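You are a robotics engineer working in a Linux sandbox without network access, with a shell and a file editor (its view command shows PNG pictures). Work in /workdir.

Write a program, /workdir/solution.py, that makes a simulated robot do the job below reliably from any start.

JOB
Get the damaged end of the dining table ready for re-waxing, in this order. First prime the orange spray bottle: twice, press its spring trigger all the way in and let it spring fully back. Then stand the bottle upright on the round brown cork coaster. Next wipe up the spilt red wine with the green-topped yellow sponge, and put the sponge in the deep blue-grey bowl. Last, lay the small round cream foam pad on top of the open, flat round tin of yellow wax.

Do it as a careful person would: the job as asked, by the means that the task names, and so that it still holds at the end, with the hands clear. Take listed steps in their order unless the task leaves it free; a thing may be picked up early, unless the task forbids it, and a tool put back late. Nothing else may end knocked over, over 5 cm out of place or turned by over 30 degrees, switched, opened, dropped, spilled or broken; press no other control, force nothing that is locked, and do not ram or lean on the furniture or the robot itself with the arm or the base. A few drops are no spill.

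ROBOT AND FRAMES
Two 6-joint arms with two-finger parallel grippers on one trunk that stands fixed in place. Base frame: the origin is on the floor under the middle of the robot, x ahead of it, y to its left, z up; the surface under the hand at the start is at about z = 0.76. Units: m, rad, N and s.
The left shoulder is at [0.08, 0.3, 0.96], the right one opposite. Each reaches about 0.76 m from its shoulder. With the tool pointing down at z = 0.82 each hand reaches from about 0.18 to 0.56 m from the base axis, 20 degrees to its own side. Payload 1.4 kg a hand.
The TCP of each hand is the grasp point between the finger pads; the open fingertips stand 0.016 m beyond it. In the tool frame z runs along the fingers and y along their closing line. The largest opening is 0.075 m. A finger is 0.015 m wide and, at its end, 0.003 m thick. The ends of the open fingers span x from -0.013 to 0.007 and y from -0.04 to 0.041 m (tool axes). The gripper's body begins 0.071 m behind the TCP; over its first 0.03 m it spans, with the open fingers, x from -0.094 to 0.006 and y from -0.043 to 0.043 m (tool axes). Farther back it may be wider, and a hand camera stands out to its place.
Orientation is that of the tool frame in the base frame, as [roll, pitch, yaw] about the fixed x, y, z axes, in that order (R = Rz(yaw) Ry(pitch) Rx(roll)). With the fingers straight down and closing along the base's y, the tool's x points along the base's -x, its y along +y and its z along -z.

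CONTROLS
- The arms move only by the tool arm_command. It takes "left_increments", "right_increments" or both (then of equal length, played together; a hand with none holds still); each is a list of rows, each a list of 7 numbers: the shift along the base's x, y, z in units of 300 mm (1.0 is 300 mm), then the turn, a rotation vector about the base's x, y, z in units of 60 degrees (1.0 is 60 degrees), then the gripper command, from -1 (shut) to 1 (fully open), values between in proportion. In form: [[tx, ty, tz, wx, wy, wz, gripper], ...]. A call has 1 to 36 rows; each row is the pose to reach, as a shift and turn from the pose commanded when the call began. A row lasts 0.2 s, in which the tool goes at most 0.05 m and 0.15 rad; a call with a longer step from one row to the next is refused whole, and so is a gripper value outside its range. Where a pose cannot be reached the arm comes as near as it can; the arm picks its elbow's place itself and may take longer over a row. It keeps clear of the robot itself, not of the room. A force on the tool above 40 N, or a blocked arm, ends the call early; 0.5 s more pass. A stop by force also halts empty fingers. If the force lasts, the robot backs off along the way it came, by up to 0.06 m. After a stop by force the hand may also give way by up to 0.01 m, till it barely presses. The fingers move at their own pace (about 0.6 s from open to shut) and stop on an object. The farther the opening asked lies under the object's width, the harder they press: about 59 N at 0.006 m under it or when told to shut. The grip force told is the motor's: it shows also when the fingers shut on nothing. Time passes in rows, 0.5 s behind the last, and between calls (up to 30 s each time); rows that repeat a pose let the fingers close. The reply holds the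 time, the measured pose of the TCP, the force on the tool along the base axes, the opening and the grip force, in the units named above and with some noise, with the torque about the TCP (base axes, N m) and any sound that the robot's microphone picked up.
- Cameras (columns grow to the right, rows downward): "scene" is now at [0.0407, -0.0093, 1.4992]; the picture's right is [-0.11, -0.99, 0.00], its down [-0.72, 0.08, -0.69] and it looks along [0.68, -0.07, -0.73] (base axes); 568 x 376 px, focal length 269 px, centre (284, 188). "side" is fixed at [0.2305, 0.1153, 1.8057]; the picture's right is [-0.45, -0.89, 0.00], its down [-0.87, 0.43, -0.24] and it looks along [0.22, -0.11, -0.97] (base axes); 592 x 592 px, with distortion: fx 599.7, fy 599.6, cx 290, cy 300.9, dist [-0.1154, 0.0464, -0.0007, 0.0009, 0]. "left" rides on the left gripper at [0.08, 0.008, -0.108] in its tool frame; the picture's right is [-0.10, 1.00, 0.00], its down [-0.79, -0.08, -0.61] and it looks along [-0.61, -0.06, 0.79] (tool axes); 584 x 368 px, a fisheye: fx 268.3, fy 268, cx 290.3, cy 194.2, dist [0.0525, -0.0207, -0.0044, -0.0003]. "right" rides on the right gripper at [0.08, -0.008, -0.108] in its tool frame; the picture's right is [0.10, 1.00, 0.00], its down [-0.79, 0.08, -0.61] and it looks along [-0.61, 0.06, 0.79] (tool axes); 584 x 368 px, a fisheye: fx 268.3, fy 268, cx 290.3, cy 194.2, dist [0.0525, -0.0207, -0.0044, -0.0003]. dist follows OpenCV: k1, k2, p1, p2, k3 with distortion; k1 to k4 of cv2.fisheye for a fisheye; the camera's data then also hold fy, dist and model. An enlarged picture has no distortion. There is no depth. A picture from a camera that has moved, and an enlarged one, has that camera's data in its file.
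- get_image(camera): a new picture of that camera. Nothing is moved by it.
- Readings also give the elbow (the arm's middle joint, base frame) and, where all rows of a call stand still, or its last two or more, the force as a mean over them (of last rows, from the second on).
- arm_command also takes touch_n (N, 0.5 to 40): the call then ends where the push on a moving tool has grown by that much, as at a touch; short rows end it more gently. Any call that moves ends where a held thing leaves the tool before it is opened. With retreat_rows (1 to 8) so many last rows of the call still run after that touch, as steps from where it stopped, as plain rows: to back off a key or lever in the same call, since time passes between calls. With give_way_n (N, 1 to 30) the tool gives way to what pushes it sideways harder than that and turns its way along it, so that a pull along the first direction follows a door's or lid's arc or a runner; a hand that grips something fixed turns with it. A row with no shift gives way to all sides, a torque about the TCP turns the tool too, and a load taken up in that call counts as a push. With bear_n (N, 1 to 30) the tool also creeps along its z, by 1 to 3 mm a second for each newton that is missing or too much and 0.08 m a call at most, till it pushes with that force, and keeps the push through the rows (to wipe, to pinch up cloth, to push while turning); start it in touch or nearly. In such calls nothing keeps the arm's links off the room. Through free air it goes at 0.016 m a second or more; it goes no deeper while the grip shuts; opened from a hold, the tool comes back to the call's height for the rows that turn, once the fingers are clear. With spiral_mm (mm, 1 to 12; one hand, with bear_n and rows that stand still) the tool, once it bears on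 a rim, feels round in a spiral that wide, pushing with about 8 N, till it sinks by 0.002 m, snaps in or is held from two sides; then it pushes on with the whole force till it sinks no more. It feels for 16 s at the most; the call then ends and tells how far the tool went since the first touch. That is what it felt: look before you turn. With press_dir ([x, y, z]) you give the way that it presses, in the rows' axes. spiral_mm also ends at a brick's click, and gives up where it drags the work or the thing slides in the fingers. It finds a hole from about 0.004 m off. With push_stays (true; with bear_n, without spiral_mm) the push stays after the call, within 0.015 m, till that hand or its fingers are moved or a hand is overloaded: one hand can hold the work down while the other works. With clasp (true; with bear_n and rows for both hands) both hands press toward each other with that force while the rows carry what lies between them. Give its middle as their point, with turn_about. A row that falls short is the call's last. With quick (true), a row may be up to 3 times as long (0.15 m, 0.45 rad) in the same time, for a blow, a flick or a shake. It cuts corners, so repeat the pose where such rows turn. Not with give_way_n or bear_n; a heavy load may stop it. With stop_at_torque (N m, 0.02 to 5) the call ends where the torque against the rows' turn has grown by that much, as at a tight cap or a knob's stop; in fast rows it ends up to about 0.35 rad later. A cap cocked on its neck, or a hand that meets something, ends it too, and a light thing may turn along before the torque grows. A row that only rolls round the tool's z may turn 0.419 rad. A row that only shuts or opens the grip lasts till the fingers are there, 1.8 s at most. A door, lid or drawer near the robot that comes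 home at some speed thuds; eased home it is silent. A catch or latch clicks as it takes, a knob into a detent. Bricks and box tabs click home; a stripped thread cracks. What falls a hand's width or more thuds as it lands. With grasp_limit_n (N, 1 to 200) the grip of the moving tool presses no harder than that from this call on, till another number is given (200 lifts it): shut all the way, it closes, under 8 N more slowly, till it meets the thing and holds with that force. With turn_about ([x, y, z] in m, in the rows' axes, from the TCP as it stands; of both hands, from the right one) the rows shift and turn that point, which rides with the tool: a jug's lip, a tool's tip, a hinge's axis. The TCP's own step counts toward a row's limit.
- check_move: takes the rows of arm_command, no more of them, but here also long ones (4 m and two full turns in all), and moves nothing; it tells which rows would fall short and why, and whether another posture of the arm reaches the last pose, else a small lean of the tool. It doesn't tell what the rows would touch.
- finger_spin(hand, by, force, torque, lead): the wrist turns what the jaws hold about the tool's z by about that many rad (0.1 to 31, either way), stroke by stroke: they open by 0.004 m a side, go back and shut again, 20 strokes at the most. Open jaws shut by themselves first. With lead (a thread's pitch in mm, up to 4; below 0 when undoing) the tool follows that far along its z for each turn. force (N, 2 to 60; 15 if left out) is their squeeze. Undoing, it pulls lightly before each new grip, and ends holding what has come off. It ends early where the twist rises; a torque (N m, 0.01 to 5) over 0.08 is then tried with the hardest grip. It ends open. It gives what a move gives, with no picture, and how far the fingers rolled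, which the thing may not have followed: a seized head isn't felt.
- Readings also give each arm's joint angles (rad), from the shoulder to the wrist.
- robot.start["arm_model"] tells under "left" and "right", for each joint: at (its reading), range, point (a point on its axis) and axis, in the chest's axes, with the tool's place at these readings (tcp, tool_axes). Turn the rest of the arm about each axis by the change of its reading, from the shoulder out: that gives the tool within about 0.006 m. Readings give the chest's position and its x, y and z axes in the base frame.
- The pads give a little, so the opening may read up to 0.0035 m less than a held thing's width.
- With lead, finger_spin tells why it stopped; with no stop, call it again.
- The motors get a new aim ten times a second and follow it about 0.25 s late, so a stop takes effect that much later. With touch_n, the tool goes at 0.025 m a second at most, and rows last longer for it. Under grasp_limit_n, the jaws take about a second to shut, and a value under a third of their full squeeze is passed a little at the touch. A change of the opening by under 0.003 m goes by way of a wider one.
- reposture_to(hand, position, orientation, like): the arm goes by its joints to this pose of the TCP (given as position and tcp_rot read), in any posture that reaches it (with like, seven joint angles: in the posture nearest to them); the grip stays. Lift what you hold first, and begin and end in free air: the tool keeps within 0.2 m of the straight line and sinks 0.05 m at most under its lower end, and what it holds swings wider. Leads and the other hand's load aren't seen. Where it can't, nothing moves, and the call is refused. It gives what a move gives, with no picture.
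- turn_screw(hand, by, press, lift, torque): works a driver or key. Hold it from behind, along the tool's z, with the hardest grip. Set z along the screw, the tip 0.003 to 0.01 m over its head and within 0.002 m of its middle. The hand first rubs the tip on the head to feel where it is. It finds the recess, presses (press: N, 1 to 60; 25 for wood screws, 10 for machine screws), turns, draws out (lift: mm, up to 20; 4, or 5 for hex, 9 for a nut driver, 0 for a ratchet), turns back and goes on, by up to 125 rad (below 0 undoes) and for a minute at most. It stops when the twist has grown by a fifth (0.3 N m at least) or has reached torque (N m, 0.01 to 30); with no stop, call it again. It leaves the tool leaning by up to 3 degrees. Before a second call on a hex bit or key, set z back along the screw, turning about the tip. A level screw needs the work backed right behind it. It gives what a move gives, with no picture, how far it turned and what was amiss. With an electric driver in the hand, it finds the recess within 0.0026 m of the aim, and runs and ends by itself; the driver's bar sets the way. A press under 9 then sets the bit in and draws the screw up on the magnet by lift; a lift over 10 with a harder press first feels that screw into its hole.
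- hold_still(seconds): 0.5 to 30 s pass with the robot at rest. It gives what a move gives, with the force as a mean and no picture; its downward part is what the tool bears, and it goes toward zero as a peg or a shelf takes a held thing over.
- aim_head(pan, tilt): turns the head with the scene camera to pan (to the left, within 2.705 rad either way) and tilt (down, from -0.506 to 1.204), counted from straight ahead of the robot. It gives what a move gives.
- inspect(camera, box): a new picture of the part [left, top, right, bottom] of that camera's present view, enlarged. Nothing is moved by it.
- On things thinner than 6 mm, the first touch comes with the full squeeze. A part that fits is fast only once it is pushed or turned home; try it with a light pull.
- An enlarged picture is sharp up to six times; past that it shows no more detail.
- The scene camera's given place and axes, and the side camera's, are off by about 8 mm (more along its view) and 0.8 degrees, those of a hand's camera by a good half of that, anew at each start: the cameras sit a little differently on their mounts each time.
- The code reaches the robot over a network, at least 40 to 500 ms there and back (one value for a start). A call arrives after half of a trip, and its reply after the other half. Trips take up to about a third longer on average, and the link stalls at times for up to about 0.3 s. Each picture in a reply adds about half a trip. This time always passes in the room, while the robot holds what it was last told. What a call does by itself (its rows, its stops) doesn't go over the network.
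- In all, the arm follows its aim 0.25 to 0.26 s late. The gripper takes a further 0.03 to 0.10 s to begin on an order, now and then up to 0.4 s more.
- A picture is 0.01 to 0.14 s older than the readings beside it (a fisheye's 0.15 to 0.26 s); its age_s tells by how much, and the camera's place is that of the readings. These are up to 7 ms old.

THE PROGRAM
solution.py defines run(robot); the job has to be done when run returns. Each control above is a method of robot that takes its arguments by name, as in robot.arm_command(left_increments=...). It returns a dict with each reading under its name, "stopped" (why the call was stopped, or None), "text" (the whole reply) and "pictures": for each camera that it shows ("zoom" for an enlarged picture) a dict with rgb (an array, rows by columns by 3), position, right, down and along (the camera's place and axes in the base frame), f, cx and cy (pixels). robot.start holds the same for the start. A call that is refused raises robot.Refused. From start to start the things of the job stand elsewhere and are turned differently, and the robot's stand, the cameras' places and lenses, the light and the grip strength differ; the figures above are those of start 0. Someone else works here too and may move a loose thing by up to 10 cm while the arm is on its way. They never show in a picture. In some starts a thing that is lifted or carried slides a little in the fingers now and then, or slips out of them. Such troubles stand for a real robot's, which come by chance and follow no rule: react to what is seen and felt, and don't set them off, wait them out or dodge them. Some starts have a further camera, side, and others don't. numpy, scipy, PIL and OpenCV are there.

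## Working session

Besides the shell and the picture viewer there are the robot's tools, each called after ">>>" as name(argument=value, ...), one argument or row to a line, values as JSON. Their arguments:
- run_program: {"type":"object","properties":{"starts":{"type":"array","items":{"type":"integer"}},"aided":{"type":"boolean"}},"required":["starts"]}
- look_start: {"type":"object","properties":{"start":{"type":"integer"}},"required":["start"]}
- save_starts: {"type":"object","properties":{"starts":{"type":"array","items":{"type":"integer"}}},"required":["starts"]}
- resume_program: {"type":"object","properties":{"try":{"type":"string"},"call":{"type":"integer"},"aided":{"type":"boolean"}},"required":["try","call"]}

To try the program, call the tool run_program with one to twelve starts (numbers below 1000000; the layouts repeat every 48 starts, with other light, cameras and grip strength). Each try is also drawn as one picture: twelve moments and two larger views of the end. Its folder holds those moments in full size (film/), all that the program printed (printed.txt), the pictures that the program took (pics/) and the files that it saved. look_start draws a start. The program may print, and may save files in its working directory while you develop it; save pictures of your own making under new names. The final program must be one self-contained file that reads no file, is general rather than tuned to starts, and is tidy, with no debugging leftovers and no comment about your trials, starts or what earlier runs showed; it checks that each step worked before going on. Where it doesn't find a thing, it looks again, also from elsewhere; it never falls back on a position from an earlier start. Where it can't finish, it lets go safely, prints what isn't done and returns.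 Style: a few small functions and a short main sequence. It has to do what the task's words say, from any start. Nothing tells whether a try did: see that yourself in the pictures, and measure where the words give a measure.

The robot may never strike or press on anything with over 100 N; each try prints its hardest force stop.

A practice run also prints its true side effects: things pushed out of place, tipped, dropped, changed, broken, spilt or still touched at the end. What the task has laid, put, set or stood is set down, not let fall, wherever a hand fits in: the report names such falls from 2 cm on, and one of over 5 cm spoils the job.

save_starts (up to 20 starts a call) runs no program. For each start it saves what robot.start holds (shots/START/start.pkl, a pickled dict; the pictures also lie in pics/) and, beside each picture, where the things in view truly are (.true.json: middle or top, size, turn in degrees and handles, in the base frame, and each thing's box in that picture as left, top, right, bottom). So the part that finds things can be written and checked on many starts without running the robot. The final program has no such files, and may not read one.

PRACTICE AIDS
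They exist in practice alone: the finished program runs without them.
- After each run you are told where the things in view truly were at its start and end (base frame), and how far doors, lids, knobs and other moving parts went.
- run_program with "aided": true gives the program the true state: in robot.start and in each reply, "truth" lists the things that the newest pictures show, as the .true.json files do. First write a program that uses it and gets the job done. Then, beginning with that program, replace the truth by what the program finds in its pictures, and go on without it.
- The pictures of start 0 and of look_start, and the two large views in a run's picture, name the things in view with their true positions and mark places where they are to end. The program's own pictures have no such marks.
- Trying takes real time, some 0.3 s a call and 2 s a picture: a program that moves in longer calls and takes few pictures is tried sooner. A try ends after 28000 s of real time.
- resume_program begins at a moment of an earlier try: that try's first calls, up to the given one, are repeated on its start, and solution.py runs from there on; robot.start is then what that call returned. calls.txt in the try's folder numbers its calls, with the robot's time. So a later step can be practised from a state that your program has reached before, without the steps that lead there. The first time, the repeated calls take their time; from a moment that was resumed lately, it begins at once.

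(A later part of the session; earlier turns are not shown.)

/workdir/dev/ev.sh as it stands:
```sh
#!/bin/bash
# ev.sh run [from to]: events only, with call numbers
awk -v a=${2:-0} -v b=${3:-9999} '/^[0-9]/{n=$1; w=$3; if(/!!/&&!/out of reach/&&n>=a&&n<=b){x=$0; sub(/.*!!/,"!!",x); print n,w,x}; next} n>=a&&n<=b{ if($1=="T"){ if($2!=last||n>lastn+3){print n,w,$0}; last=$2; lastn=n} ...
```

```bash
cd /workdir/dev; for s in 268 272 273 274 278 260; do echo == $s; ./ev.sh 036_start$s 38 130 | awk '/at home/{exit} {print}' | grep -v "moved\|heard: click" | sed 's/prime_bottle>//' | cut -c1-90; done
```

```text
== 268
39 # direct [.898 inf]
39 # grip bottle left 10 [[-.222 .425 2.544 -1.305 -.343 .029]]
45 # track bottle [-.012 -.002 .021] [-2. -3. -3.] .742 .726
48 # track bottle [.005 .001 .003] [1. -3. 2.] .733 .64
52 # track bottle [-.004 -.001 .001] [2. -2. 1.] .707 .369
52 # straddle [-.001 .003 .002] [-.001 .005 .]
55 press>jaws T bot [.516, .252, .873] -84.0 1
56 # press .052 True
58 press>jaws T bot [.515, .25, .872] -82.0 0
60 # track bottle [-.003 -. .001] [2. -3. 2.] .695 .369
60 # straddle [. .002 .001] [. .003 .]
62 press>jaws T bot [.514, .254, .873] -82.0 1
63 # press .052 True
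65 press>jaws T bot [.514, .253, .872] -81.0 0
67 # track bottle [-.003 .004 -.001] [. 2. 1.] .712 .336
67 # straddle [.004 .002 -.001] [.004 .001 .]
== 272
40 # direct [.204 inf]
40 # grip bottle left 5 [[-1.221 .676 1.567 .889 -.909 1.507]]
47 # track bottle [.015 .013 -.008] [4. 2. -1.] .792 .968
53 # track bottle [. -.002 -.002] [. . 1.] .808 .972
54 close_in>settle>line T bot [.348, -.026, .873] 110.0 1
61 # track bottle [-.003 -.001 -.001] [-2. 1. -3.] .744 .812
61 # straddle [-. -.003 -.001] [-. -.004 -.]
64 press>jaws T bot [.349, -.033, .873] 109.0 0
65 # press .051 True
67 press>jaws T bot [.349, -.034, .872] 109.0 0
69 # track bottle [.002 -.007 -.001] [-2. 1. -4.] .741 .842
69 # straddle [.007 -.001 -.001] [.007 -.001 .001]
71 press>jaws T bot [.35, -.039, .873] 108.0 0
72 # press .051 True
74 press>jaws T bot [.351, -.039, .872] 109.0 0
76 # track bottle [.002 -.004 -.001] [-2. 2. -4.] .733 .825
76 # straddle [.005 .001 -.001] [.005 . .001]
== 273
39 # direct [inf 1.314]
39 # grip bottle right 10 [[1.194 .924 1.488 -.658 1.074 .222]]
46 # track bottle [-.019 .01 .028] [9. -6. 5.] .789 .637
50 # track bottle [. -.003 .001] [-2. 4. -2.] .702 .566
58 # track bottle [-.002 .002 .001] [2. -2. 2.] .743 .343
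58 # straddle [.002 .002 .001] [.003 .003 -.]
59 straddle>settle>line T bot [.409, .19, .872] -84.0 0
63 press>jaws T bot [.41, .193, .873] -79.0 1
64 # press .053 True
66 press>jaws T bot [.408, .19, .872] -74.0 0
68 # track bottle [-.006 .002 -.001] [. -2. 1.] .857 .282
68 # straddle [.003 .005 -.001] [.003 .005 -.]
73 press>jaws T bot [.407, .192, .872] -73.0 0
74 # press .052 True
76 press>jaws T bot [.409, .186, .872] -76.0 0
78 # track bottle [. -.003 -.002] [1. 1. 1.] .846 .326
78 # straddle [-.003 . -.002] [-.004 -.002 .]
== 274
39 # direct [.368 inf]
39 # grip bottle left 11 [[.206 .639 2.232 -1.3 .844 .06]]
46 # track bottle [-.009 -.003 .017] [. -7. 1.] .76 .681
50 # track bottle [-.001 .001 .001] [1. . .] .729 .57
53 # track bottle [-.003 .002 .002] [-. -2. -1.] .686 .323
53 # straddle [. .004 .002] [.001 .005 .]
57 press>jaws T bot [.557, .277, .873] -127.0 0
58 # press .053 True
60 press>jaws T bot [.554, .275, .872] -125.0 0
62 # track bottle [-.002 . .002] [-. -3. 1.] .692 .334
62 # straddle [-.001 .001 .002] [-. .003 .]
63 press>jaws T bot [.555, .277, .872] -125.0 0
64 # press .053 True
66 press>jaws T bot [.553, .274, .872] -123.0 0
68 # track bottle [-. -.002 .001] [-. -3. 1.] .676 .331
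68 # straddle [-.002 -.001 .001] [-.001 . .]
== 278
39 # direct [7.71 5.267]
39 # relay .201 [.373 .115 .76]
42 # direct [. .2]
42 # grip bottle left 82 [[-.415 -.048 1.995 .745 .553 .828]]
48 # track bottle [.003 -.001 .001] [-1. -3. -1.] .701 .719
52 # track bottle [-.002 .002 .008] [1. -3. .] .601 .728
55 reach_for>pick_up>jaws T bot [.34, .12, .873] -80.0 1
59 # bring .101 [[-.415 -.032 2.001 .577 .39 .511]] [.002 .001 .009]
69 # direct [.087 5.11]
69 # grip bottle left 14 [[-.997 .295 2.161 .687 -.909 1.646]]
76 # track bottle [-.003 -.011 .005] [-1. -2. -1.] .844 .925
80 # track bottle [-. .001 .001] [1. -2. -1.] .835 .925
83 # track bottle [-.001 .001 .001] [-. 2. 1.] .884 .835
83 # straddle [.001 . .001] [.001 -. .]
87 press>jaws T bot [.357, .131, .873] -60.0 0
88 # press .052 True
90 press>jaws T bot [.356, .132, .872] -60.0 0
92 # track bottle [-.004 .005 .001] [-1. 2. 1.] .836 .774
92 # straddle [.007 .001 .001] [.007 .001 .]
95 press>jaws T bot [.353, .136, .872] -60.0 0
96 # press .052 True
98 press>jaws T bot [.353, .133, .872] -59.0 0
100 # track bottle [-.003 . .001] [-1. 2. 2.] .86 .77
100 # straddle [.002 .002 .001] [.002 .002 .]
== 260
39 # direct [inf .167]
39 # grip bottle right 11 [[.893 .814 1.846 -1.089 -.407 .06]]
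45 # track bottle [-.004 .007 .013] [2. 4. 1.] .89 .646
49 # track bottle [-.001 .001 -.] [-. . -1.] .92 .55
52 # track bottle [-.002 -.002 -.001] [1. -1. -1.] .872 .302
52 # straddle [.001 .002 -.001] [.001 .001 -.]
56 straddle>settle>line T bot [.394, .212, .872] -15.0 0
57 press>jaws T bot [.389, .212, .873] -15.0 1
58 # press .053 True
60 press>jaws T bot [.391, .211, .873] -10.0 0
62 # track bottle [-.002 -.004 -.001] [3. -1. .] .875 .279
62 # straddle [.001 .004 -.001] [.001 .004 -.]
65 press>jaws T bot [.386, .21, .873] -9.0 1
66 # press .053 True
68 press>jaws T bot [.389, .209, .872] -7.0 0
70 # track bottle [-.001 -.004 -.001] [3. -1. -.] .851 .274
70 # straddle [. .004 -.001] [-. .002 -.]
```

```bash
cd /workdir/dev; ./ev.sh 036_start274 170 260 | grep -v "T bowl" | cut -c1-110 | head -50; grep "search sponge" ../runs/036_start274/trace.txt | head -14
```

```text
170 hover_home>settle>line T spo [.278, -.148, .93] .964
177 withdraw>shed>jaws !! stopped in row 1 (left hand): the held thing left the tool; the commanded pose is no
178 withdraw>shed>jaws !! stopped in row 2 (left hand): the held thing left the tool; the commanded pose is no
179 # wedged False .008
201 # anchor bowl [-.007 -.034 .043] .789 1.0
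212 # anchor bowl [-.003 .018 .009] .969 .608
212 # anchor pad [-.003 .017 .007] .966 1.0
215 # TROUBLE the sponge was not found
230 # at home sponge .344
234 # direct [inf 11.91]
234 # relay 12.577 [.243 -.488 .76]
234 # grip sponge right 74 [[-.892 .272 2.358 .349 -.152 -.062]]
238 # moved sponge [. . .]
240 # track sponge [-.005 -.016 .001] [. 1. -1.] .152 .869
240 # TROUBLE the sponge is no longer where it was seen
250 # at home sponge .347
254 # direct [inf 11.935]
254 # relay 12.539 [.243 -.488 .76]
254 # grip sponge right 74 [[-.893 .272 2.358 .349 -.152 -.062]]
258 # moved sponge [. . .]
260 # track sponge [-.005 -.015 .001] [-. . -1.] .043 .873
260 # TROUBLE the sponge is no longer where it was seen
   # search sponge [0.358 0.023 0.79 ] [0.36  0.024 0.761] 0.981 1.0 True
   # search sponge [0.36  0.024 0.791] [0.36  0.024 0.762] 0.981 1.0 True
   # search sponge [0.36  0.024 0.792] [0.36  0.024 0.76 ] 0.965 0.535 True
   # search sponge [ 0.268 -0.151  0.821] [ 0.244 -0.144  0.783] 0.377 1.0 True
   # search sponge [ 0.287 -0.153  0.79 ] [ 0.245 -0.144  0.781] 0.362 1.0 True
   # search sponge [ 0.268 -0.151  0.821] [ 0.244 -0.144  0.783] 0.34 1.0 True
   # search sponge [ 0.285 -0.155  0.79 ] [ 0.245 -0.151  0.78 ] 0.313 1.0 True
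   # search sponge [ 0.049 -0.693  0.79 ] [ 0.041 -0.666  0.76 ] 0.403 0.715 False
   # search sponge [ 0.916 -0.221  0.79 ] [ 0.939 -0.233  0.76 ] 0.128 1.0 False
   # search sponge [ 0.752 -0.535  0.79 ] [ 0.725 -0.522  0.76 ] 0.049 1.0 False
   # search sponge [ 0.221 -0.457  0.79 ] [ 0.179 -0.433  0.76 ] 0.468 0.4 True
   # search sponge [ 0.268 -0.151  0.821] [ 0.244 -0.144  0.783] 0.374 1.0 True
   # search sponge [ 0.285 -0.151  0.79 ] [ 0.245 -0.144  0.782] 0.385 1.0 True
   # search sponge [ 0.268 -0.151  0.821] [ 0.274 -0.169  0.782] 0.408 1.0 True
```

```bash
cd /workdir/dev && wc -l src/* && cat src/j_steps.py
```

```text
   58 src/a_geom.py
   68 src/b0_shapes.py
  180 src/b_arm.py
   71 src/c_view.py
   61 src/d_calib.py
   76 src/e_fit.py
   73 src/f_spot.py
  223 src/g_scene.py
  172 src/h_plan.py
  157 src/i_handle.py
  166 src/j_steps.py
 1305 total


# ---------------------------------------------------------------- the job

def prime_bottle(scene):
    """Pinch trigger and collar together twice, then slip the fingers out the way they came."""
    if scene.presses < 2:
        arm = reach_for(scene, "bottle", PINCHES)
        while scene.presses < 2 and press(scene, arm):
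            scene.presses += 1
        straddle(scene, arm, 0)
        arm.line(pose(-0.07 * (scene.places["bottle"] @ arm.grip)[:3, 2]) @ arm.aim, 0.008)
        park(scene, arm)
    if scene.presses < 2:
        raise Trouble("the trigger did not go all the way in")


def straddle(scene, arm, rise):
    """Centre the open fingers, at rise above the grip's height, about trigger and collar, which may have slid on the table."""
    expected = pose((scene.places["bottle"] @ arm.grip)[:3, 3], arm.tool[:3, :3]) @ inverse(arm.grip)
    seen = track(scene, arm, "bottle", expected, COLLAR, 0.015)
    if seen is not None:
        off, sight = carry(seen, COLLAR) - [carry(expected, COLLAR), carry(arm.tool, EYE)]
        scene.places["bottle"] = pose(np.clip(off - sight * off[2] / sight[2], -0.008, 0.008)) @ scene.places["bottle"]
        dbg("straddle", off @ expected[:3, :3], (off - sight * off[2] / sight[2]) @ expected[:3, :3])
    arm.settle(pose((scene.places["bottle"] @ arm.grip)[:3, 3] + (0, 0, rise), arm.tool[:3, :3]), 0.002, 0.005, 4)


def press(scene, arm):
    """Squeeze and open fully; tells whether the pump clicked at the end of its stroke."""
    straddle(scene, arm, 0.0045)
    arm.heard = ""
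    arm.jaws(0, 26)
    pressed = "click" in arm.heard
    dbg("press", arm.gap, pressed)
    peek(scene, arm)
    arm.jaws(OPEN)
    return pressed


def home(scene, name):
    """The poses in which the thing may end on its support, and their costs."""
    support, height = HOMES[name]
    place = scene.places[support] if support in scene.places else find(scene, support)
    poses, costs = resting(np.r_[place[:2, 3], TABLE + height], slack=name == "pad")
    return poses, costs + ([hindrance(scene, place) for place in poses] if name == "bottle" else 0)


def hindrance(scene, place):
    """How awkward it is to reach the pad, the tin and the spill with the bottle standing so."""
    trial = copy.copy(scene)
    trial.places, trial.clutter = {"bottle": place}, scene.clutter[:0]
    spots = [shift(z=0.021 * (name == "tin")) @ scene.places[name] for name in ("pad", "tin") if name in scene.places]
    tools, _, cost = GRIPS["pad"]
    return sum(min(15, *((awkwardness(obstacles(trial, arm), arm, spot @ tools) + cost).min() for arm in scene.arms)) for spot in spots)


def at_home(scene, name, within):
    off = length((find(scene, name) - find(scene, HOMES[name][0]))[:2, 3])
    dbg("at home", name, off)
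    return off < within + 0.004 * max(scene.failures - 1, 0)


def put_home(scene, name, within):
    """Set the thing down on or in its support, unless it is there already."""
    if not holder(scene, name) and at_home(scene, name, within):
        return
    arm = holder(scene, name) or pick_up(scene, name, [home(scene, name)])
    set_down(scene, arm, hover_home(scene, arm))
    if not at_home(scene, name, within):
        raise Trouble(f"the {name} did not come to rest in the middle of the {HOMES[name][0]}")


def sight_support(scene, arm, support, top):
    """By how much the support's top is seen off the place where the hand expects it, or None if it is not seen there."""
    away, expected = displacement(scene, support), arm.bias @ scene.places[support]
    if support == "coaster":
        return np.zeros(3) if away < 0.015 else None
    seen = None if away > 0.015 else track(scene, arm, support, expected, top)
    return None if seen is None else carry(seen, top) - carry(expected, top)


def hover_home(scene, arm):
    """Hold the thing over its support, following that if it has been moved; returns the tool's pose for setting it down."""
    support = HOMES[arm.held][0]
    for last_try in (False, False, True):
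        tool = bring(scene, arm, home(scene, arm.held), HOVER[arm.held])
        off = np.zeros(3) if last_try else sight_support(scene, arm, support, np.array([0, 0, BLOBS[support][1]]))
        if off is not None:
            break
        step_aside(scene, arm, scene.places[support][:3, 3])
        find(scene, support)
    x, y, _ = off + between(tool @ inverse(arm.grip), arm.bias @ scene.places[support])[0]
    tool = shift(x, y, np.clip(off[2] / 2, -0.005, 0.004)) @ tool
    arm.settle(shift(z=HOVER[arm.held]) @ tool, 0.008)
    return tool


def scrub(scene, arm, wine, depth):
    """Press the sponge on the table and draw it to and fro over the wine, keeping off the things around."""
    middle = (wine.min(0) + wine.max(0)) / 2
    tool = bring(scene, arm, resting(middle), LIFT["sponge"])
    axes = (tool @ inverse(arm.grip))[:3, :3]
    half = np.maximum(abs((wine - middle) @ axes).max(0), 0.03) + 0.005
    zigzag = [pose(axes @ (half * (x, y * (-1) ** lane, 0))) for lane, x in enumerate(np.linspace(-1, 1, 5)) for y in (-1, 1)]
    grid = level_grid((0, 0), 0.1, 0.005, 0).reshape(-1, 3)
    q = joints(arm.base, pose(grid) @ inverse(arm.bias) @ tool)
    room = np.minimum(clearance(obstacles(scene, arm), arm, within_limits(q)), joint_room(q))
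    free = grid[room >= min(0.012, room.max())]
    way = free[cKDTree(free).query(straight([pose(), *zigzag, pose()], 0.015)[:, :3, 3])[1]]
    dbg("scrub", middle, half, way.min(0), way.max(0))
    arm.play(straight([arm.aim, *(pose(way - (0, 0, depth)) @ tool)], 0.02))
    peek(scene, arm)
    arm.line(shift(z=0.03 + depth) @ arm.aim)


def wine_left(scene):
    """The wine that shows at the wiped place; where much of that place is hidden, the hidden part counts too."""
    middle = scene.spill.mean(0)
    view = scene.hide_things(scene.close_up(scene.look_toward(middle), middle, 0.13), "spill")
    wine, hidden = wine_in(view, middle), sample(view.open, view.pixels(scene.spill[None]))[0] < 0.5
    dbg("wine left", len(wine), hidden.mean())
    return np.vstack([wine[cKDTree(scene.spill).query(wine)[0] < 0.02], scene.spill[hidden & (hidden.mean() > 0.2)]])


def wipe_spill(scene):
    """Scrub, each time a little harder, until no more than a few drops show."""
    wine = wine_left(scene) if scene.wipes else scene.spill
    while len(wine) > min(20 * scene.wipes ** 1.5, 150):
        if scene.wipes == 6:
            raise Trouble("some wine is left")
        arm = holder(scene, "sponge") or pick_up(scene, "sponge", [resting(wine.mean(0)), home(scene, "sponge")])
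        scrub(scene, arm, wine, min(0.008 + 0.003 * scene.wipes, 0.017))
        scene.wipes += 1
        step_aside(scene, arm, scene.spill.mean(0))
        wine = wine_left(scene)


STEPS = {
    "look the table over": survey,
    "prime the bottle": prime_bottle,
    "stand the bottle on the coaster": lambda scene: put_home(scene, "bottle", 0.015),
    "find the spill": lambda scene: find(scene, "spill"),
    "wipe up the wine": wipe_spill,
    "put the sponge in the bowl": lambda scene: put_home(scene, "sponge", 0.04),
    "lay the pad on the tin": lambda scene: put_home(scene, "pad", 0.02),
    "leave the bottle standing on the coaster": lambda scene: put_home(scene, "bottle", 0.022),
}


def achieve(scene, step):
    for scene.failures in range(6):
        try:
            STEPS[step](scene)
            return True
        except (Trouble, scene.robot.Refused) as trouble:
            print(f"Trying to {step}: {trouble}")
            dbg("TROUBLE", trouble)
            let_go(scene)
    return False


def run(robot):
    scene = Scene(robot)
    left = list(itertools.dropwhile(lambda step: achieve(scene, step), STEPS))
    print("Not done: " + "; ".join(left) if left else "The job is done.")
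```

```bash
cd /workdir/dev && cat src/i_handle.py
```

```text
# ---------------------------------------------------------------- handling

DETOUR = 2.5
LIFT = {"bottle": 0.038, "sponge": 0.018, "pad": 0.018}
HOVER = {"bottle": 0.034, "sponge": 0.115, "pad": 0.025}
SQUEEZE = {"bottle": 200, "sponge": 10, "pad": 5}


def reach_for(scene, name, grips, goals=(), may_move=True):
    """Bring an open hand round a thing. Where no hand could do the work from there, the thing is first set down elsewhere."""
    costs = lambda places, *work: np.array([grip_costs(scene, arm, name, places, *work) for arm in scene.arms])
    place = find(scene, name)
    direct = costs(place[None], grips, goals)[:, 0]
    dbg("direct", direct.min(1))
    if may_move and direct.min() > DETOUR:
        places = free_places(scene, scene.arms[0], name)
        tools, squared, cost = GRIPS[name]
        moving = (costs(place[None], (tools, None, cost / 3), ()) + costs(places, (squared, None, 0), ())).min((0, 2))
        move, spin = between(place, places)
        total = moving + costs(places, grips, goals).min((0, 2)) + 2 * length(move) + 0.2 * length(spin) * (name != "pad")
        dbg("relay", total.min(), places[total.argmin()][:3, 3])
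        if total.min() + DETOUR < direct.min():
            goal = resting(places[total.argmin(), :3, 3]) if name == "pad" else options([(places[total.argmin()], 0)])
            arm = pick_up(scene, name, [goal], may_move=False)
            set_down(scene, arm, bring(scene, arm, goal, LIFT[name]))
            return reach_for(scene, name, grips, goals, may_move=False)
    if direct.min() == np.inf:
        raise Trouble(f"no hand reaches the {name} and where it must go")
    good = np.argsort(direct, axis=None)[:np.sum(direct < direct.min() + 0.6)]
    which, k = np.unravel_index(good[scene.failures % len(good)], direct.shape)
    arm, grip = scene.arms[which], grips[0][k]
    dbg("grip", name, arm.side, k, joints(arm.base, place @ grip))
    travel(scene, arm, joints(arm.base, place @ grip @ STAND_OFF[name])[0])
    if length(between(arm.tool, arm.aim)[0]) > 0.03:
        raise Trouble(f"the {arm.side} hand is held up on its way")
    if scene.failures < 3 and displacement(scene, name) > 0.015:
        raise Trouble(f"the {name} has been moved")
    close_in(scene, arm, name, grip, grips is PINCHES)
    arm.grip, arm.bias = grips[1][k], pose(between(place @ grip, scene.places[name] @ grip)[0])
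    return arm


def close_in(scene, arm, name, grip, square):
    """Take the open fingers round the thing, guided by the hand's camera; with square, also level with it as it is seen.

    The hand is turned from where it is read, so shifts are made along the thing's axes as the head saw them."""
    place = known = scene.places[name]
    for back, within, reach in [(STAND_OFF[name], 0.006, 0.04)] + [(NEAR, 0.002, 0.012)] * 2:
        arm.settle(place @ grip @ back, within)
        seen = track(scene, arm, name, place, grip[:3, 3], reach)
        if seen is None:
            raise Trouble(f"the {name} is no longer where it was seen")
        place = seen if square else upright(seen, grip[:3, 3])
        if back is NEAR and length((inverse(place @ grip) @ arm.tool)[:2, 3]) < 0.007:
            break
    move = known[:3, :3] @ place[:3, :3].T @ between(arm.tool, place @ grip)[0]
    goal = pose(arm.tool[:3, 3] + move, (place @ grip)[:3, :3])
    scene.places[name] = pose(between(known @ grip, goal)[0]) @ known
    if length(between(known @ grip, goal)[0]) > 0.03 + 0.01 * (scene.failures + (name == "bottle")):
        raise Trouble(f"the {name} has been moved")
    arm.settle(goal, 0.002, 0.008)


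def holder(scene, name):
    return next((arm for arm in scene.arms if arm.held == name), None)


def pick_up(scene, name, goals, may_move=True):
    """Grip and lift the thing, and learn from the arm's sag how heavily it bears."""
    arm = reach_for(scene, name, GRIPS[name], goals, may_move)
    arm.jaws(0, SQUEEZE[name])
    arm.held, arm.weight, lifted = name, WEIGHTS[name], shift(z=LIFT[name]) @ arm.tool
    if not arm.holds():
        raise Trouble(f"the fingers did not close on the {name}")
    peek(scene, arm)
    aim = arm.bearing(lifted)[0]
    arm.line(aim, 0.01)
    arm.settle(lifted, 0.008, 0.01)
    arm.weight *= np.clip(((arm.aim - arm.tool)[2, 3] - 0.014) / (aim - lifted)[2, 3], 1, 1.4)
    return arm


def bring(scene, arm, goal, hover):
    """Carry the held thing to just over the best of the goal's poses; returns the tool's pose for that one."""
    tree, tools = obstacles(scene, arm, ["coaster"] + ["tin"] * (arm.held == "pad")), goal[0] @ arm.grip
    costs = awkwardness(tree, arm, tools, arm.weight) + 0.5 * awkwardness(tree, arm, arm.nearest(shift(z=hover) @ tools))
    costs += goal[1] + 0.3 * length(between(arm.tool, tools)[1])
    tool = tools[costs.argmin()]
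    dbg("bring", costs.min(), joints(arm.base, tool), arm.bias[:3, 3])
    if costs.min() == np.inf:
        raise Trouble(f"the {arm.held} cannot be brought to its place with this grip")
    travel(scene, arm, arm.posture(shift(z=hover) @ tool)[0])
    return arm.bias @ tool


def step_aside(scene, arm, point):
    """Carry the held thing out of the head's line of sight to the point."""
    over = np.r_[point[:2], (arm.tool @ inverse(arm.grip))[2, 3]]
    poses = np.concatenate([resting(over + offset, 12)[0] for offset in rings((10, 130), (10, 200), (100, 200))[::3]])
    sight = cKDTree(np.linspace(point, HEAD, 80))
    hiding = np.maximum(0.06 - clearance(sight, arm, arm.posture(poses @ arm.grip)), 0)
    bring(scene, arm, (poses, 200 * hiding + 5 * length(poses[:, :3, 3] - over)), 0)


def set_down(scene, arm, tool):
    """Lower the held thing until the arm no longer bears it, let go and withdraw."""
    arm.settle(shift(z=0.012) @ tool, 0.004, 0.01, 2 if arm.held == "sponge" else 4)
    peek(scene, arm)
    if arm.held == "bottle":
        arm.play(straight([arm.aim, arm.bearing(tool)[0], tool], 0.006))
    else:
        arm.line(shift(z=max(0.003 + tool[2, 3] - arm.tool[2, 3], -0.013)) @ arm.aim, 0.005)
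    withdraw(scene, arm)


def withdraw(scene, arm):
    """Open the hand, draw it up or back, whichever is freer, and raise the arm."""
    name, arm.held, low = arm.held, None, arm.aim
    if name:
        scene.places[name] = inverse(arm.bias) @ arm.tool @ inverse(arm.grip)
    arm.jaws(OPEN)
    exits = arm.nearest(shift(z=np.array([0.055, 0.032, 0])) @ arm.tool @ shift(z=np.array([0, -0.032, -0.062])))
    apart = clearance(obstacles(scene, arm), arm, joints(arm.base, exits))
    arm.line(exits[np.minimum(apart, 0.022).argmax()], 0.012)
    if name == "sponge":
        shed(arm, low, arm.aim)
    park(scene, arm)


def shed(arm, low, high):
    """A sponge can wedge between open fingers and rise with them: feel for it, and if it is there, set it down again."""
    for _ in range(3):
        arm.jaws(0.008, 8)
        wedged = arm.gap > 0.014
        dbg("wedged", wedged, arm.gap)
        if wedged:
            arm.line(shift(z=0.012) @ low, 0.01)
        arm.jaws(OPEN)
        if not wedged:
            break
        arm.line(shift(z=0.03) @ high, 0.012)


def let_go(scene):
    """Set down whatever is still held on the nearest bare spot, and raise the arms."""
    for arm in scene.arms:
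        with contextlib.suppress(Trouble):
            if arm.holds():
                places = free_places(scene, arm, arm.held)[:, None] @ resting(np.zeros(3), 24 if arm.held == "pad" else 1)[0]
                places = places.reshape(-1, 4, 4)
                set_down(scene, arm, bring(scene, arm, (places, 10 * length(between(arm.tool, places)[0])), LIFT[arm.held]))
        for _ in range(3):
            with contextlib.suppress(Trouble):
                if length(arm.q - REST) > 0.6:
                    withdraw(scene, arm)
```

```bash
cd /workdir/dev && cat src/g_scene.py src/f_spot.py src/e_fit.py
```

```text
# ---------------------------------------------------------------- looking

HEAD = (0.04, 0, 1.5)
OVERLOOK = [-0.35, 1.55, 1.45, 0, 0]
PLATE = CORNERS * (0.12, 0.42, 0) + (0.04, 0, 0.893)


class Scene:
    """The robot, what it has seen of the table, and how far the job has got."""

    def __init__(self, robot):
        self.robot = robot
        self.arms = [Arm(robot, "left"), Arm(robot, "right")]
        self.middle = carry(turn("z", robot.start["head pan, tilt"][0]), [0.6, 0, TABLE])
        self.mount = np.eye(4)
        self.table, self.places, self.clutter, self.spill = None, {}, np.zeros((0, 3)), np.zeros((0, 3))
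        self.presses = self.wipes = self.failures = 0

    def view(self, camera, box=None, gain=None):
        """A new picture, with the robot's own body marked as unseen."""
        mount = next((arm.mount for arm in self.arms if arm.side == camera), self.mount)
        reply = self.robot.inspect(camera=camera, box=box) if box else self.robot.get_image(camera=camera)
        view = View(reply["pictures"]["zoom" if box else camera], mount, gain)
        view.camera = camera
        if camera == "scene":
            view.hide(PLATE)
        for arm in self.arms:
            for body in hand_bodies(arm.gap):
                view.hide(carry(arm.tool, body), 3)
            if arm.side != camera:
                view.hide_balls(arm.balls(arm.q)[0] + [0, 0, 0, 0.006])
            if arm.held:
                view.hide(skin(arm.load(arm.q)[0] + [0, 0, 0, 0.005]))
        return view

    def look_toward(self, point, aside=0.0, tilt=None):
        x, y, z = np.subtract(point, (-0.045, 0, 1.5))
        tilt = tilt or min(np.arctan2(-z, np.hypot(x, y) - 0.08), 1.2)
        self.robot.aim_head(pan=float(np.clip(np.arctan2(y, x) + aside, -2.7, 2.7)), tilt=float(tilt))
        return self.view("scene")

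    def close_up(self, wide, point, radius):
        pixels, size = wide.pixels(point + radius * BALL), np.array(wide.rgb.shape[1::-1])
        view = self.view(wide.camera, np.r_[np.clip(pixels.min(0), 0, size - 30), np.clip(pixels.max(0), 30, size)].tolist(), wide.gain)
        view.pose = wide.pose @ inverse(wide.given) @ view.given
        return view

    def hide_things(self, view, name):
        """Mark what other things may hide of the named one."""
        screens = set(self.places) - {name, HOMES.get(name, [None])[0], *(arm.held for arm in self.arms)}
        for other in () if name == "bottle" else screens:
            for _, points in SHAPES[other]:
                view.hide(carry(self.places[other], points), 1 + int(view.focal[0] / 250))
        return view

    def on_table(self, point, margin=-0.12):
        """The outline is that of the part seen, so the table may go on beyond it."""
        return cv2.pointPolygonTest(self.table, point[:2].tolist(), True) > margin

    def level(self, name, point):
        """The height of what a thing seen at this point stands on."""
        support, height = HOMES.get(name, (None, 0))
        return TABLE + height * (support in self.places and length(point[:2] - self.places[support][:2, 3]) < 0.066)

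    def keep(self, name, place):
        """Note where a thing is; its own relief no longer counts as clutter."""
        self.places[name] = place
        own = np.vstack([points for _, points in SHAPES[name]])
        off = self.clutter - place[:3, 3]
        self.clutter = self.clutter[(length(off[:, :2]) > length(own[:, :2]).max() + 0.025) | (off[:, 2] > own[:, 2].max() + 0.04)]
        return place


def calibrate_hand(scene, arm):
    """Correct the hand camera's given pose by where it sees the fingers."""
    for swing in (0, 0.5, -0.5):
        arm.play(frames(arm.base, REST + [0, 0, 0, 0, swing, 0])[3][[0, 0, 0]])
        view = View(scene.robot.get_image(camera=arm.side)["pictures"][arm.side])
        guesses = pose(np.outer(np.linspace(-0.02, 0.02, 9), view.pose[:3, 2])) @ arm.tool
        seen, match, _ = fit(view, fingers(arm.gap), guesses, [0.008] * 3 + [0.012] * 3, 0.018)
        dbg("fingers", arm.side, (inverse(arm.tool) @ seen)[:3, 3], match)
        if match > 0.6:
            arm.mount = inverse(view.pose) @ arm.tool @ inverse(seen) @ view.pose
            return


def survey(scene):
    """Raise the arms out of sight, calibrate the cameras and map the table."""
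    for arm in scene.arms:
        arm.jaws(0.025, 10)
        arm.line(shift(z=max(0, TABLE + 0.29 - arm.aim[2, 3])) @ arm.aim)
        arm.play(frames(arm.base, joint_path([arm.q, REST]))[3])
        arm.jaws(OPEN)
        calibrate_hand(scene, arm)
    wide = scene.look_toward(scene.middle)
    likely = [point for name in SHAPES for point in spot(wide, name, scene.middle, 0.7)[:1]]
    scene.middle = np.r_[np.median(likely + [scene.middle], 0)[:2], TABLE]
    views = [scene.look_toward(scene.middle, aside, tilt)
             for aside, tilt in ((0.8, 0.85), (0.45, 0.6), (0.3, 1.2), (-0.3, 1.2), (-0.45, 0.6), (-0.8, 0.85))]
    scene.mount = calibrate_head(views, scene.middle)
    for view in views:
        view.pose = view.given @ scene.mount
    scene.table, scene.clutter = measure_relief(views, 1.15 * scene.middle)
    keep("relief", scene.clutter)
    keep("table", scene.table)
    keep("mounts", [scene.mount] + [arm.mount for arm in scene.arms])
    wide = scene.look_toward(scene.middle)
    for name in SHAPES:
        search(scene, wide, name, scene.middle, 0.7)
    search_spill(scene, wide)


def examine(scene, wide, name, point):
    """Enlarge a likely place of a wide picture. Returns the thing's pose there and how sure it is that this is the thing."""
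    _, height, radius = BLOBS[name]
    view = scene.hide_things(scene.close_up(wide, point, 0.16 if name == "bottle" else radius + 0.06), name)
    level, headings = scene.level(name, point), HEADINGS.get(name, 1)
    rise, slant = (0.012, 0.1) if name != "bottle" and level > TABLE else (0.002, 0.005 if wide.camera == "scene" else 0.05)
    guesses = shift(*point[:2], level) @ turn("z", np.arange(headings) * np.pi / 12)
    place, match, share = fit(view, SHAPES[name], guesses, [0.03, 0.03, rise, slant, slant, 0.4 if headings > 1 else 0.001], 0.04)
    dbg("search", name, point, place[:3, 3], match, share, speckled(view, carry(place, [0, 0, height]), radius))
    away = length((place - scene.places[name])[:2, 3]) if name in scene.places else np.inf
    if away > 0.012:
        match *= min(1, share / (0.35 if away < 0.15 or name == "coaster" else 0.65))
        if name in SPECKLED and speckled(view, carry(place, [0, 0, height]), radius) != SPECKLED[name]:
            match *= 0.55
    return upright(place, np.zeros(3)), match + 0.1 * (headings > 1)


def search(scene, wide, name, middle, half, least=0.52):
    """Look for the thing where it was last and at the likely places of a wide picture; tells whether it was found."""
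    last = [carry(scene.places[name], [0, 0, BLOBS[name][1]])] if name in scene.places else []
    found, best = None, least
    for point in filter(scene.on_table, last + spot(scene.hide_things(wide, name), name, middle, half)):
        place, match = examine(scene, wide, name, point)
        if match > best:
            found, best = place, match
        if best > 0.72:
            break
    if found is not None:
        scene.keep(name, found)
    return found is not None


def search_spill(scene, wide):
    """Enlarge the likely places of a wide picture and take the one most like a puddle of wine; tells whether one is."""
    screened = cKDTree(on_level(pose(wide.pose[:3, 3]), scene.clutter - wide.pose[:3, 3]))
    points = spot(scene.hide_things(wide, "spill"), "spill", scene.middle, 0.5)
    best = least = 0.3
    margin = 0.03 - 0.02 * scene.failures
    for point in [point for point in points if scene.on_table(point, margin) and screened.query(point)[0] > 0.02][:4]:
        view = scene.hide_things(scene.close_up(wide, point, 0.13), "spill")
        wine = wine_in(view, point)
        wine = wine[length(wine - point) < 0.06]
        score = puddle_score(view, wine) if len(wine) > 800 else 0
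        dbg("spill", point, len(wine), score)
        keep("spill", (point, view.pose, view.open))
        if score > best:
            best, scene.spill = score, wine
        if best > 0.55:
            break
    return best > least


def hand_view(scene, arm, name, middle):
    """A picture from the hand, with the error of the hand's readings taken out by where it sees some other thing."""
    view = scene.view(arm.side)
    for other in sorted(set(scene.places) - {name, arm.held}, key=lambda other: length(scene.places[other][:3, 3] - middle)):
        place, centre = scene.places[other], [0, 0, BLOBS[other][1]]
        seen, match, share = fit(view, SHAPES[other], [place], [0.05] * 6, 0.07)
        dbg("anchor", other, carry(seen, centre) - carry(place, centre), match, share)
        if match * share > 0.6:
            sights = [[carry(each, centre) - view.pose[:3, 3]] for each in (place, seen)]
            view.pose[:3, :3] = Rotation.align_vectors(*sights)[0].as_matrix() @ view.pose[:3, :3]
            break
    return view


def find(scene, name):
    """Where the thing is now. If it is not seen at once, look again: with the head turned, then from each hand."""
    middle = scene.places[name][:3, 3] if name in scene.places else scene.middle
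    shows = lambda wide, half: search_spill(scene, wide) if name == "spill" else search(scene, wide, name, middle, half)
    found = any(shows(scene.look_toward(middle, aside), half) for aside, half in ((0, 0.35), (0.5, 0.7), (-0.5, 0.7)))
    for arm in sorted(scene.arms, key=lambda arm: not arm.held):
        if not found and arm.held:
            found = shows(hand_view(scene, arm, name, middle), 0.35)
        elif not found:
            travel(scene, arm, np.r_[np.arctan2(*(middle - arm.base)[1::-1]), OVERLOOK])
            found = shows(hand_view(scene, arm, name, middle), 0.5)
            park(scene, arm)
    if not found:
        raise Trouble(f"the {name} was not found")
    return scene.places.get(name)


def displacement(scene, name):
    """How far from its noted place the head, looking past the arm, sees the thing; NaN unless it shows clearly."""
    trial, before = copy.copy(scene), scene.places[name][:3, 3]
    trial.places = dict(scene.places)
    shows = search(trial, scene.look_toward(before), name, before, 0.2, 0.65)
    away = length(trial.places[name][:3, 3] - before)
    dbg("moved", name, trial.places[name][:3, 3] - before)
    return away if shows and away < 0.13 else np.nan


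def track(scene, arm, name, place, point, reach=0.04):
    """The thing's pose as the hand's camera sees it, or None. The hand may be turned, as seen about one of the thing's points."""
    arm.play([arm.aim])
    view, tall = scene.view(arm.side), name == "bottle"
    about = pose(carry(place, point), view.pose[:3, :3])
    errors = reach * np.array(list(itertools.product((0, -3, 3), (0, -2.5, 2.5, -5, 5))) if tall else [(0, 0)])
    guesses = [about @ nudge([0, 0, 0, pitch, 0, roll]) @ inverse(about) @ place for pitch, roll in errors]
    spread = [0.015, 0.015, 0.012 if tall else 0.007, 0.06, 0.06, 0.06 if name in ("bottle", "sponge") else 0.001]
    seen, match, share = fit(view, SHAPES[name], guesses, spread, reach if tall else min(reach, 0.025))
    dbg("track", name, carry(seen, point) - carry(place, point), np.degrees(between(place, seen)[1]).round(), match, share)
    keep("track", (name, arm.side, place, seen, view.open))
    return seen if match > max((0.44 if tall else 0.51) - 0.04 * scene.failures, 0.3) else None


def upright(place, point):
    return pose(carry(place, point)) @ turn("z", np.arctan2(place[1, 0], place[0, 0])) @ pose(-point)


# ---------------------------------------------------------------- spotting things in a wide picture

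def blob_peaks(grid, values, seen, radius, least_seen):
    """Places of the grid where a disc of that radius stands out from its surroundings, best first."""
    step = grid[0, 0, 0] - grid[1, 0, 0]

    def mean_within(size):
        disc = np.float32(cv2.getStructuringElement(cv2.MORPH_ELLIPSE, (2 * round(size / step) + 1,) * 2))
        total, weight = (cv2.filter2D(layer, -1, disc / disc.sum()) for layer in (values * seen, seen))
        return total / np.maximum(weight, 0.01), abs(weight)

    inner, weight = mean_within(0.9 * radius)
    patch, patch_weight = mean_within(0.014)
    ring = (radius + 0.028) / step * np.exp(2j * np.pi * np.arange(12) / 12)
    outer = np.sort([np.roll(np.where(patch_weight > 0.5, patch, -9), (round(r.real), round(r.imag)), (0, 1)) for r in ring], 0)
    valid = (np.minimum((outer > -9).mean(0), weight) > least_seen) & (outer[-6] > -9)
    score = (inner - outer[-6:].mean(0)) * weight ** 0.3 * valid
    score[np.hypot(grid[..., 0] - 0.06, abs(grid[..., 1]) - 0.3) > 0.86] = 0
    labels, count = ndimage.label((score > 0.97 * ndimage.maximum_filter(score, round(0.08 / step))) & (score > 0.1))
    peaks = [(score[labels == k].max(), grid[labels == k].mean(0)) for k in range(1, count + 1)]
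    return [point for _, point in sorted(peaks, key=lambda peak: -peak[0])[:8]]


def spot(view, name, middle, half, step=0.004):
    """Likely places of a thing, by its colour."""
    colour, height, radius = BLOBS[name]
    grid = level_grid(middle, half, step, TABLE + height)
    pixels = view.pixels(grid)
    seen, coloured = sample(view.open, pixels), sample(view.mask(colour) ** 2, pixels)
    if name == "spill":
        return blob_peaks(grid, wininess(view.colours(grid)), seen * (1 - coloured), radius, 0.7)
    return blob_peaks(grid, coloured, seen, radius, 0.15)


def speckled(view, middle, radius):
    """Whether a level disc has the fine specks of cork."""
    grid = level_grid(middle, radius, 0.001, middle[2])
    shade = cv2.GaussianBlur(np.log(view.colours(grid).sum(-1) + np.float32(30)), (0, 0), 0.7)
    seen = (sample(view.open, view.pixels(grid)) > 0.99) & (length(grid - middle) < radius - 0.007)
    return seen.any() and np.percentile(abs(shade - cv2.GaussianBlur(shade, (0, 0), 3))[seen], 60) > 0.014


def wininess(rgb):
    """Wine darkens the wood and takes most of its green."""
    return np.log(rgb + np.float32(6)) @ np.float32([0.6, -2.3, 1.2])


def wine_in(view, middle):
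    """Points of the table around middle, one a square millimetre, that lie in sharp-edged patches of wine."""
    grid = level_grid(middle, 0.09, 0.001)
    level = cv2.medianBlur(wininess(view.colours(grid)), 5)
    seen = sample(view.open, view.pixels(grid)) > 0.99
    wine = np.zeros_like(seen)
    for limit in np.median(level[seen]) + np.arange(0.15, 0.7, 0.08) if seen.any() else ():
        labels, _ = ndimage.label(ndimage.binary_opening(seen & (level > limit), iterations=2))
        for k in np.setdiff1d(labels, np.r_[0, labels[0], labels[-1], labels[:, 0], labels[:, -1]]):
            depth = ndimage.distance_transform_edt(labels == k) - ndimage.distance_transform_edt(labels != k)
            inner, outer = level[abs(depth - 3) < 1.5], level[(abs(depth + 3) < 1.5) & seen]
            if len(outer) and np.median(inner) - np.percentile(outer, 70) > 0.17:
                wine |= labels == k
    return grid[wine]


def puddle_score(view, wine):
    """A puddle is roundish and has even wood all round it; a shadow clings to what casts it."""
    middle, radius = wine.mean(0), np.sqrt(len(wine) / np.pi)
    ring = middle + rings((0, 1))[:, None] * (radius + np.arange(14, 20)[:, None])
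    level = wininess(view.colours(ring)).mean(1)
    seen = sample(view.open, view.pixels(ring)).min(1) > 0.99
    wood = seen & (abs(np.median(wininess(view.colours(wine[None]))) - level - 0.55) < 0.42)
    return np.mean(1000 * length(wine - middle) < radius) ** 3 * wood.sum() / (seen.sum() + 3)
# ---------------------------------------------------------------- fitting a shape's outline to a picture

def outline(view, parts, place, count=260):
    """Points on the shape's silhouette (in its own frame), their outward normals in the picture, and their colours."""
    eye = carry(inverse(place), view.pose[:3, 3])
    sight = np.vstack([points for _, points in parts]).mean(0) - eye
    axes = Rotation.align_vectors([sight], [[0, 0, 1]])[0].as_matrix()
    flatten = lambda points: np.float32(1000 * (points - eye) @ axes[:, :2] / ((points - eye) @ axes[:, 2:]))
    loops = [points[cv2.convexHull(flatten(points), returnPoints=False)[:, 0]] for _, points in parts]
    hulls = [flatten(loop) for loop in loops]
    spacing = cv2.arcLength(cv2.convexHull(np.vstack(hulls)), True) / count
    screens = [hull for (colour, _), hull in zip(parts, hulls) if colour != "flank"]
    found = []
    for (colour, _), loop, hull in zip(parts, loops, hulls):
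        loop = np.vstack([loop, loop[:1]])
        way = np.r_[0, np.cumsum(length(np.diff(flatten(loop), axis=0)))]
        marks = np.arange(spacing / 2, way[-1] - spacing / 4, spacing)
        here, ahead = (np.stack([np.interp(m, way, c) for c in loop.T], 1) for m in (marks, marks + spacing / 4))
        found += [(p, a, colour) for p, a, spot in zip(here, ahead, flatten(here).tolist())
                  if colour and all(cv2.pointPolygonTest(other, spot, False) < 0 for other in screens if other is not hull)]
    points, ahead, colours = map(np.array, zip(*found))
    along = view.pixels(carry(place, ahead)) - view.pixels(carry(place, points))
    return points, along[:, ::-1] * (1, -1) / (length(along)[:, None] + 1e-9), colours


def edginess(view, spots, normals, colours, width):
    """How much each spot (outline point by trial) looks like the border of something of that colour."""
    normals = normals[:, None]
    step = length(sample(view.lab, spots - width * normals) - sample(view.lab, spots + width * normals))
    inside, outside = np.zeros((2,) + step.shape)
    for colour in set(colours):
        own, mask = colours == colour, view.mask(colour)
        inside[own], outside[own] = (sample(mask, (spots + side * (width + 1.5) * normals)[own]) for side in (-1, 1))
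    return np.sqrt(step) * (0.25 + inside) * (1.6 - 0.7 * outside) / 2 * sample(view.open, spots)


def slide(view, parts, place, reach):
    """Score and pose for the best shift of the shape across the line of sight, within reach."""
    points, normals, colours = outline(view, parts, place, 130)
    points = carry(place, points)
    across = Rotation.align_vectors([points.mean(0) - view.pose[:3, 3]], [[0, 0, 1]])[0].as_matrix()[:, :2]
    shifts = np.array(list(itertools.product(np.linspace(-reach, reach, 41), repeat=2))) @ across.T
    trials = view.pixels(points[:, None] + shifts)
    width = max(1.5, length(trials[:, 1] - trials[:, 0]).mean(), np.ptp(trials[:, 0], axis=0).max() / 90)
    score = np.minimum(edginess(view, trials, normals, colours, width), 5).sum(0)
    score *= (1 - 0.15 * (length(shifts) / reach) ** 2) / (sample(view.open, trials).sum(0) + 0.15 * len(points))
    return score.max(), pose(shifts[score.argmax()]) @ place


def refine(view, parts, slid, guess, spread):
    """Draw the outline onto the edges near it, keeping the pose near the guess by spread (xyz, angles)."""
    points = outline(view, parts, slid)[0]
    middle, spots = pose(carry(guess, points).mean(0)), view.pixels(carry(slid, points))
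    placed = lambda x: middle @ nudge(x * spread) @ inverse(middle) @ guess
    seen_at = lambda x: view.pixels(carry(placed(x), points))
    x = least_squares(lambda x: np.r_[(seen_at(x) - spots).ravel() / 20, x], np.zeros(6)).x
    grain = max(1, np.ptp(spots, axis=0).min() / 110)
    for span in np.array([8, 6, 4, 3, 3]) * grain:
        points, normals, colours = outline(view, parts, placed(x))
        offsets = np.linspace(-span, span, 31)
        trials = seen_at(x)[:, None] + offsets[:, None] * normals[:, None]
        edges = edginess(view, trials, normals, colours, 1.0) * (1 - 0.25 * (offsets / span) ** 2)
        spots = trials[np.arange(len(points)), edges.argmax(1)]
        seen = sample(view.open, trials).min(1) > 0.5
        weights = np.clip(edges.max(1) / 3, 0, 1) * seen
        gaps = lambda x: ((seen_at(x) - spots) * normals).sum(1) / grain
        weights = weights / np.hypot(1, 3 * gaps(x) * grain / span)
        x = least_squares(lambda x: np.r_[gaps(x) * weights / 3, x], x).x
    matched = seen & (abs(gaps(x)) < 1.5) & (edges.max(1) > 1.3)
    return placed(x), matched.sum() / (seen.sum() + 5), seen.mean()


def fit(view, parts, guesses, spread, reach):
    """The shape's pose near one of the guesses, the share of its seen outline that matches, and the share that is seen."""
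    trials = sorted(((*slide(view, parts, guess, reach), guess) for guess in guesses), key=lambda trial: -trial[0])
    return max((refine(view, parts, slid, guess, spread) for _, slid, guess in trials[:3]), key=lambda result: result[1])
```

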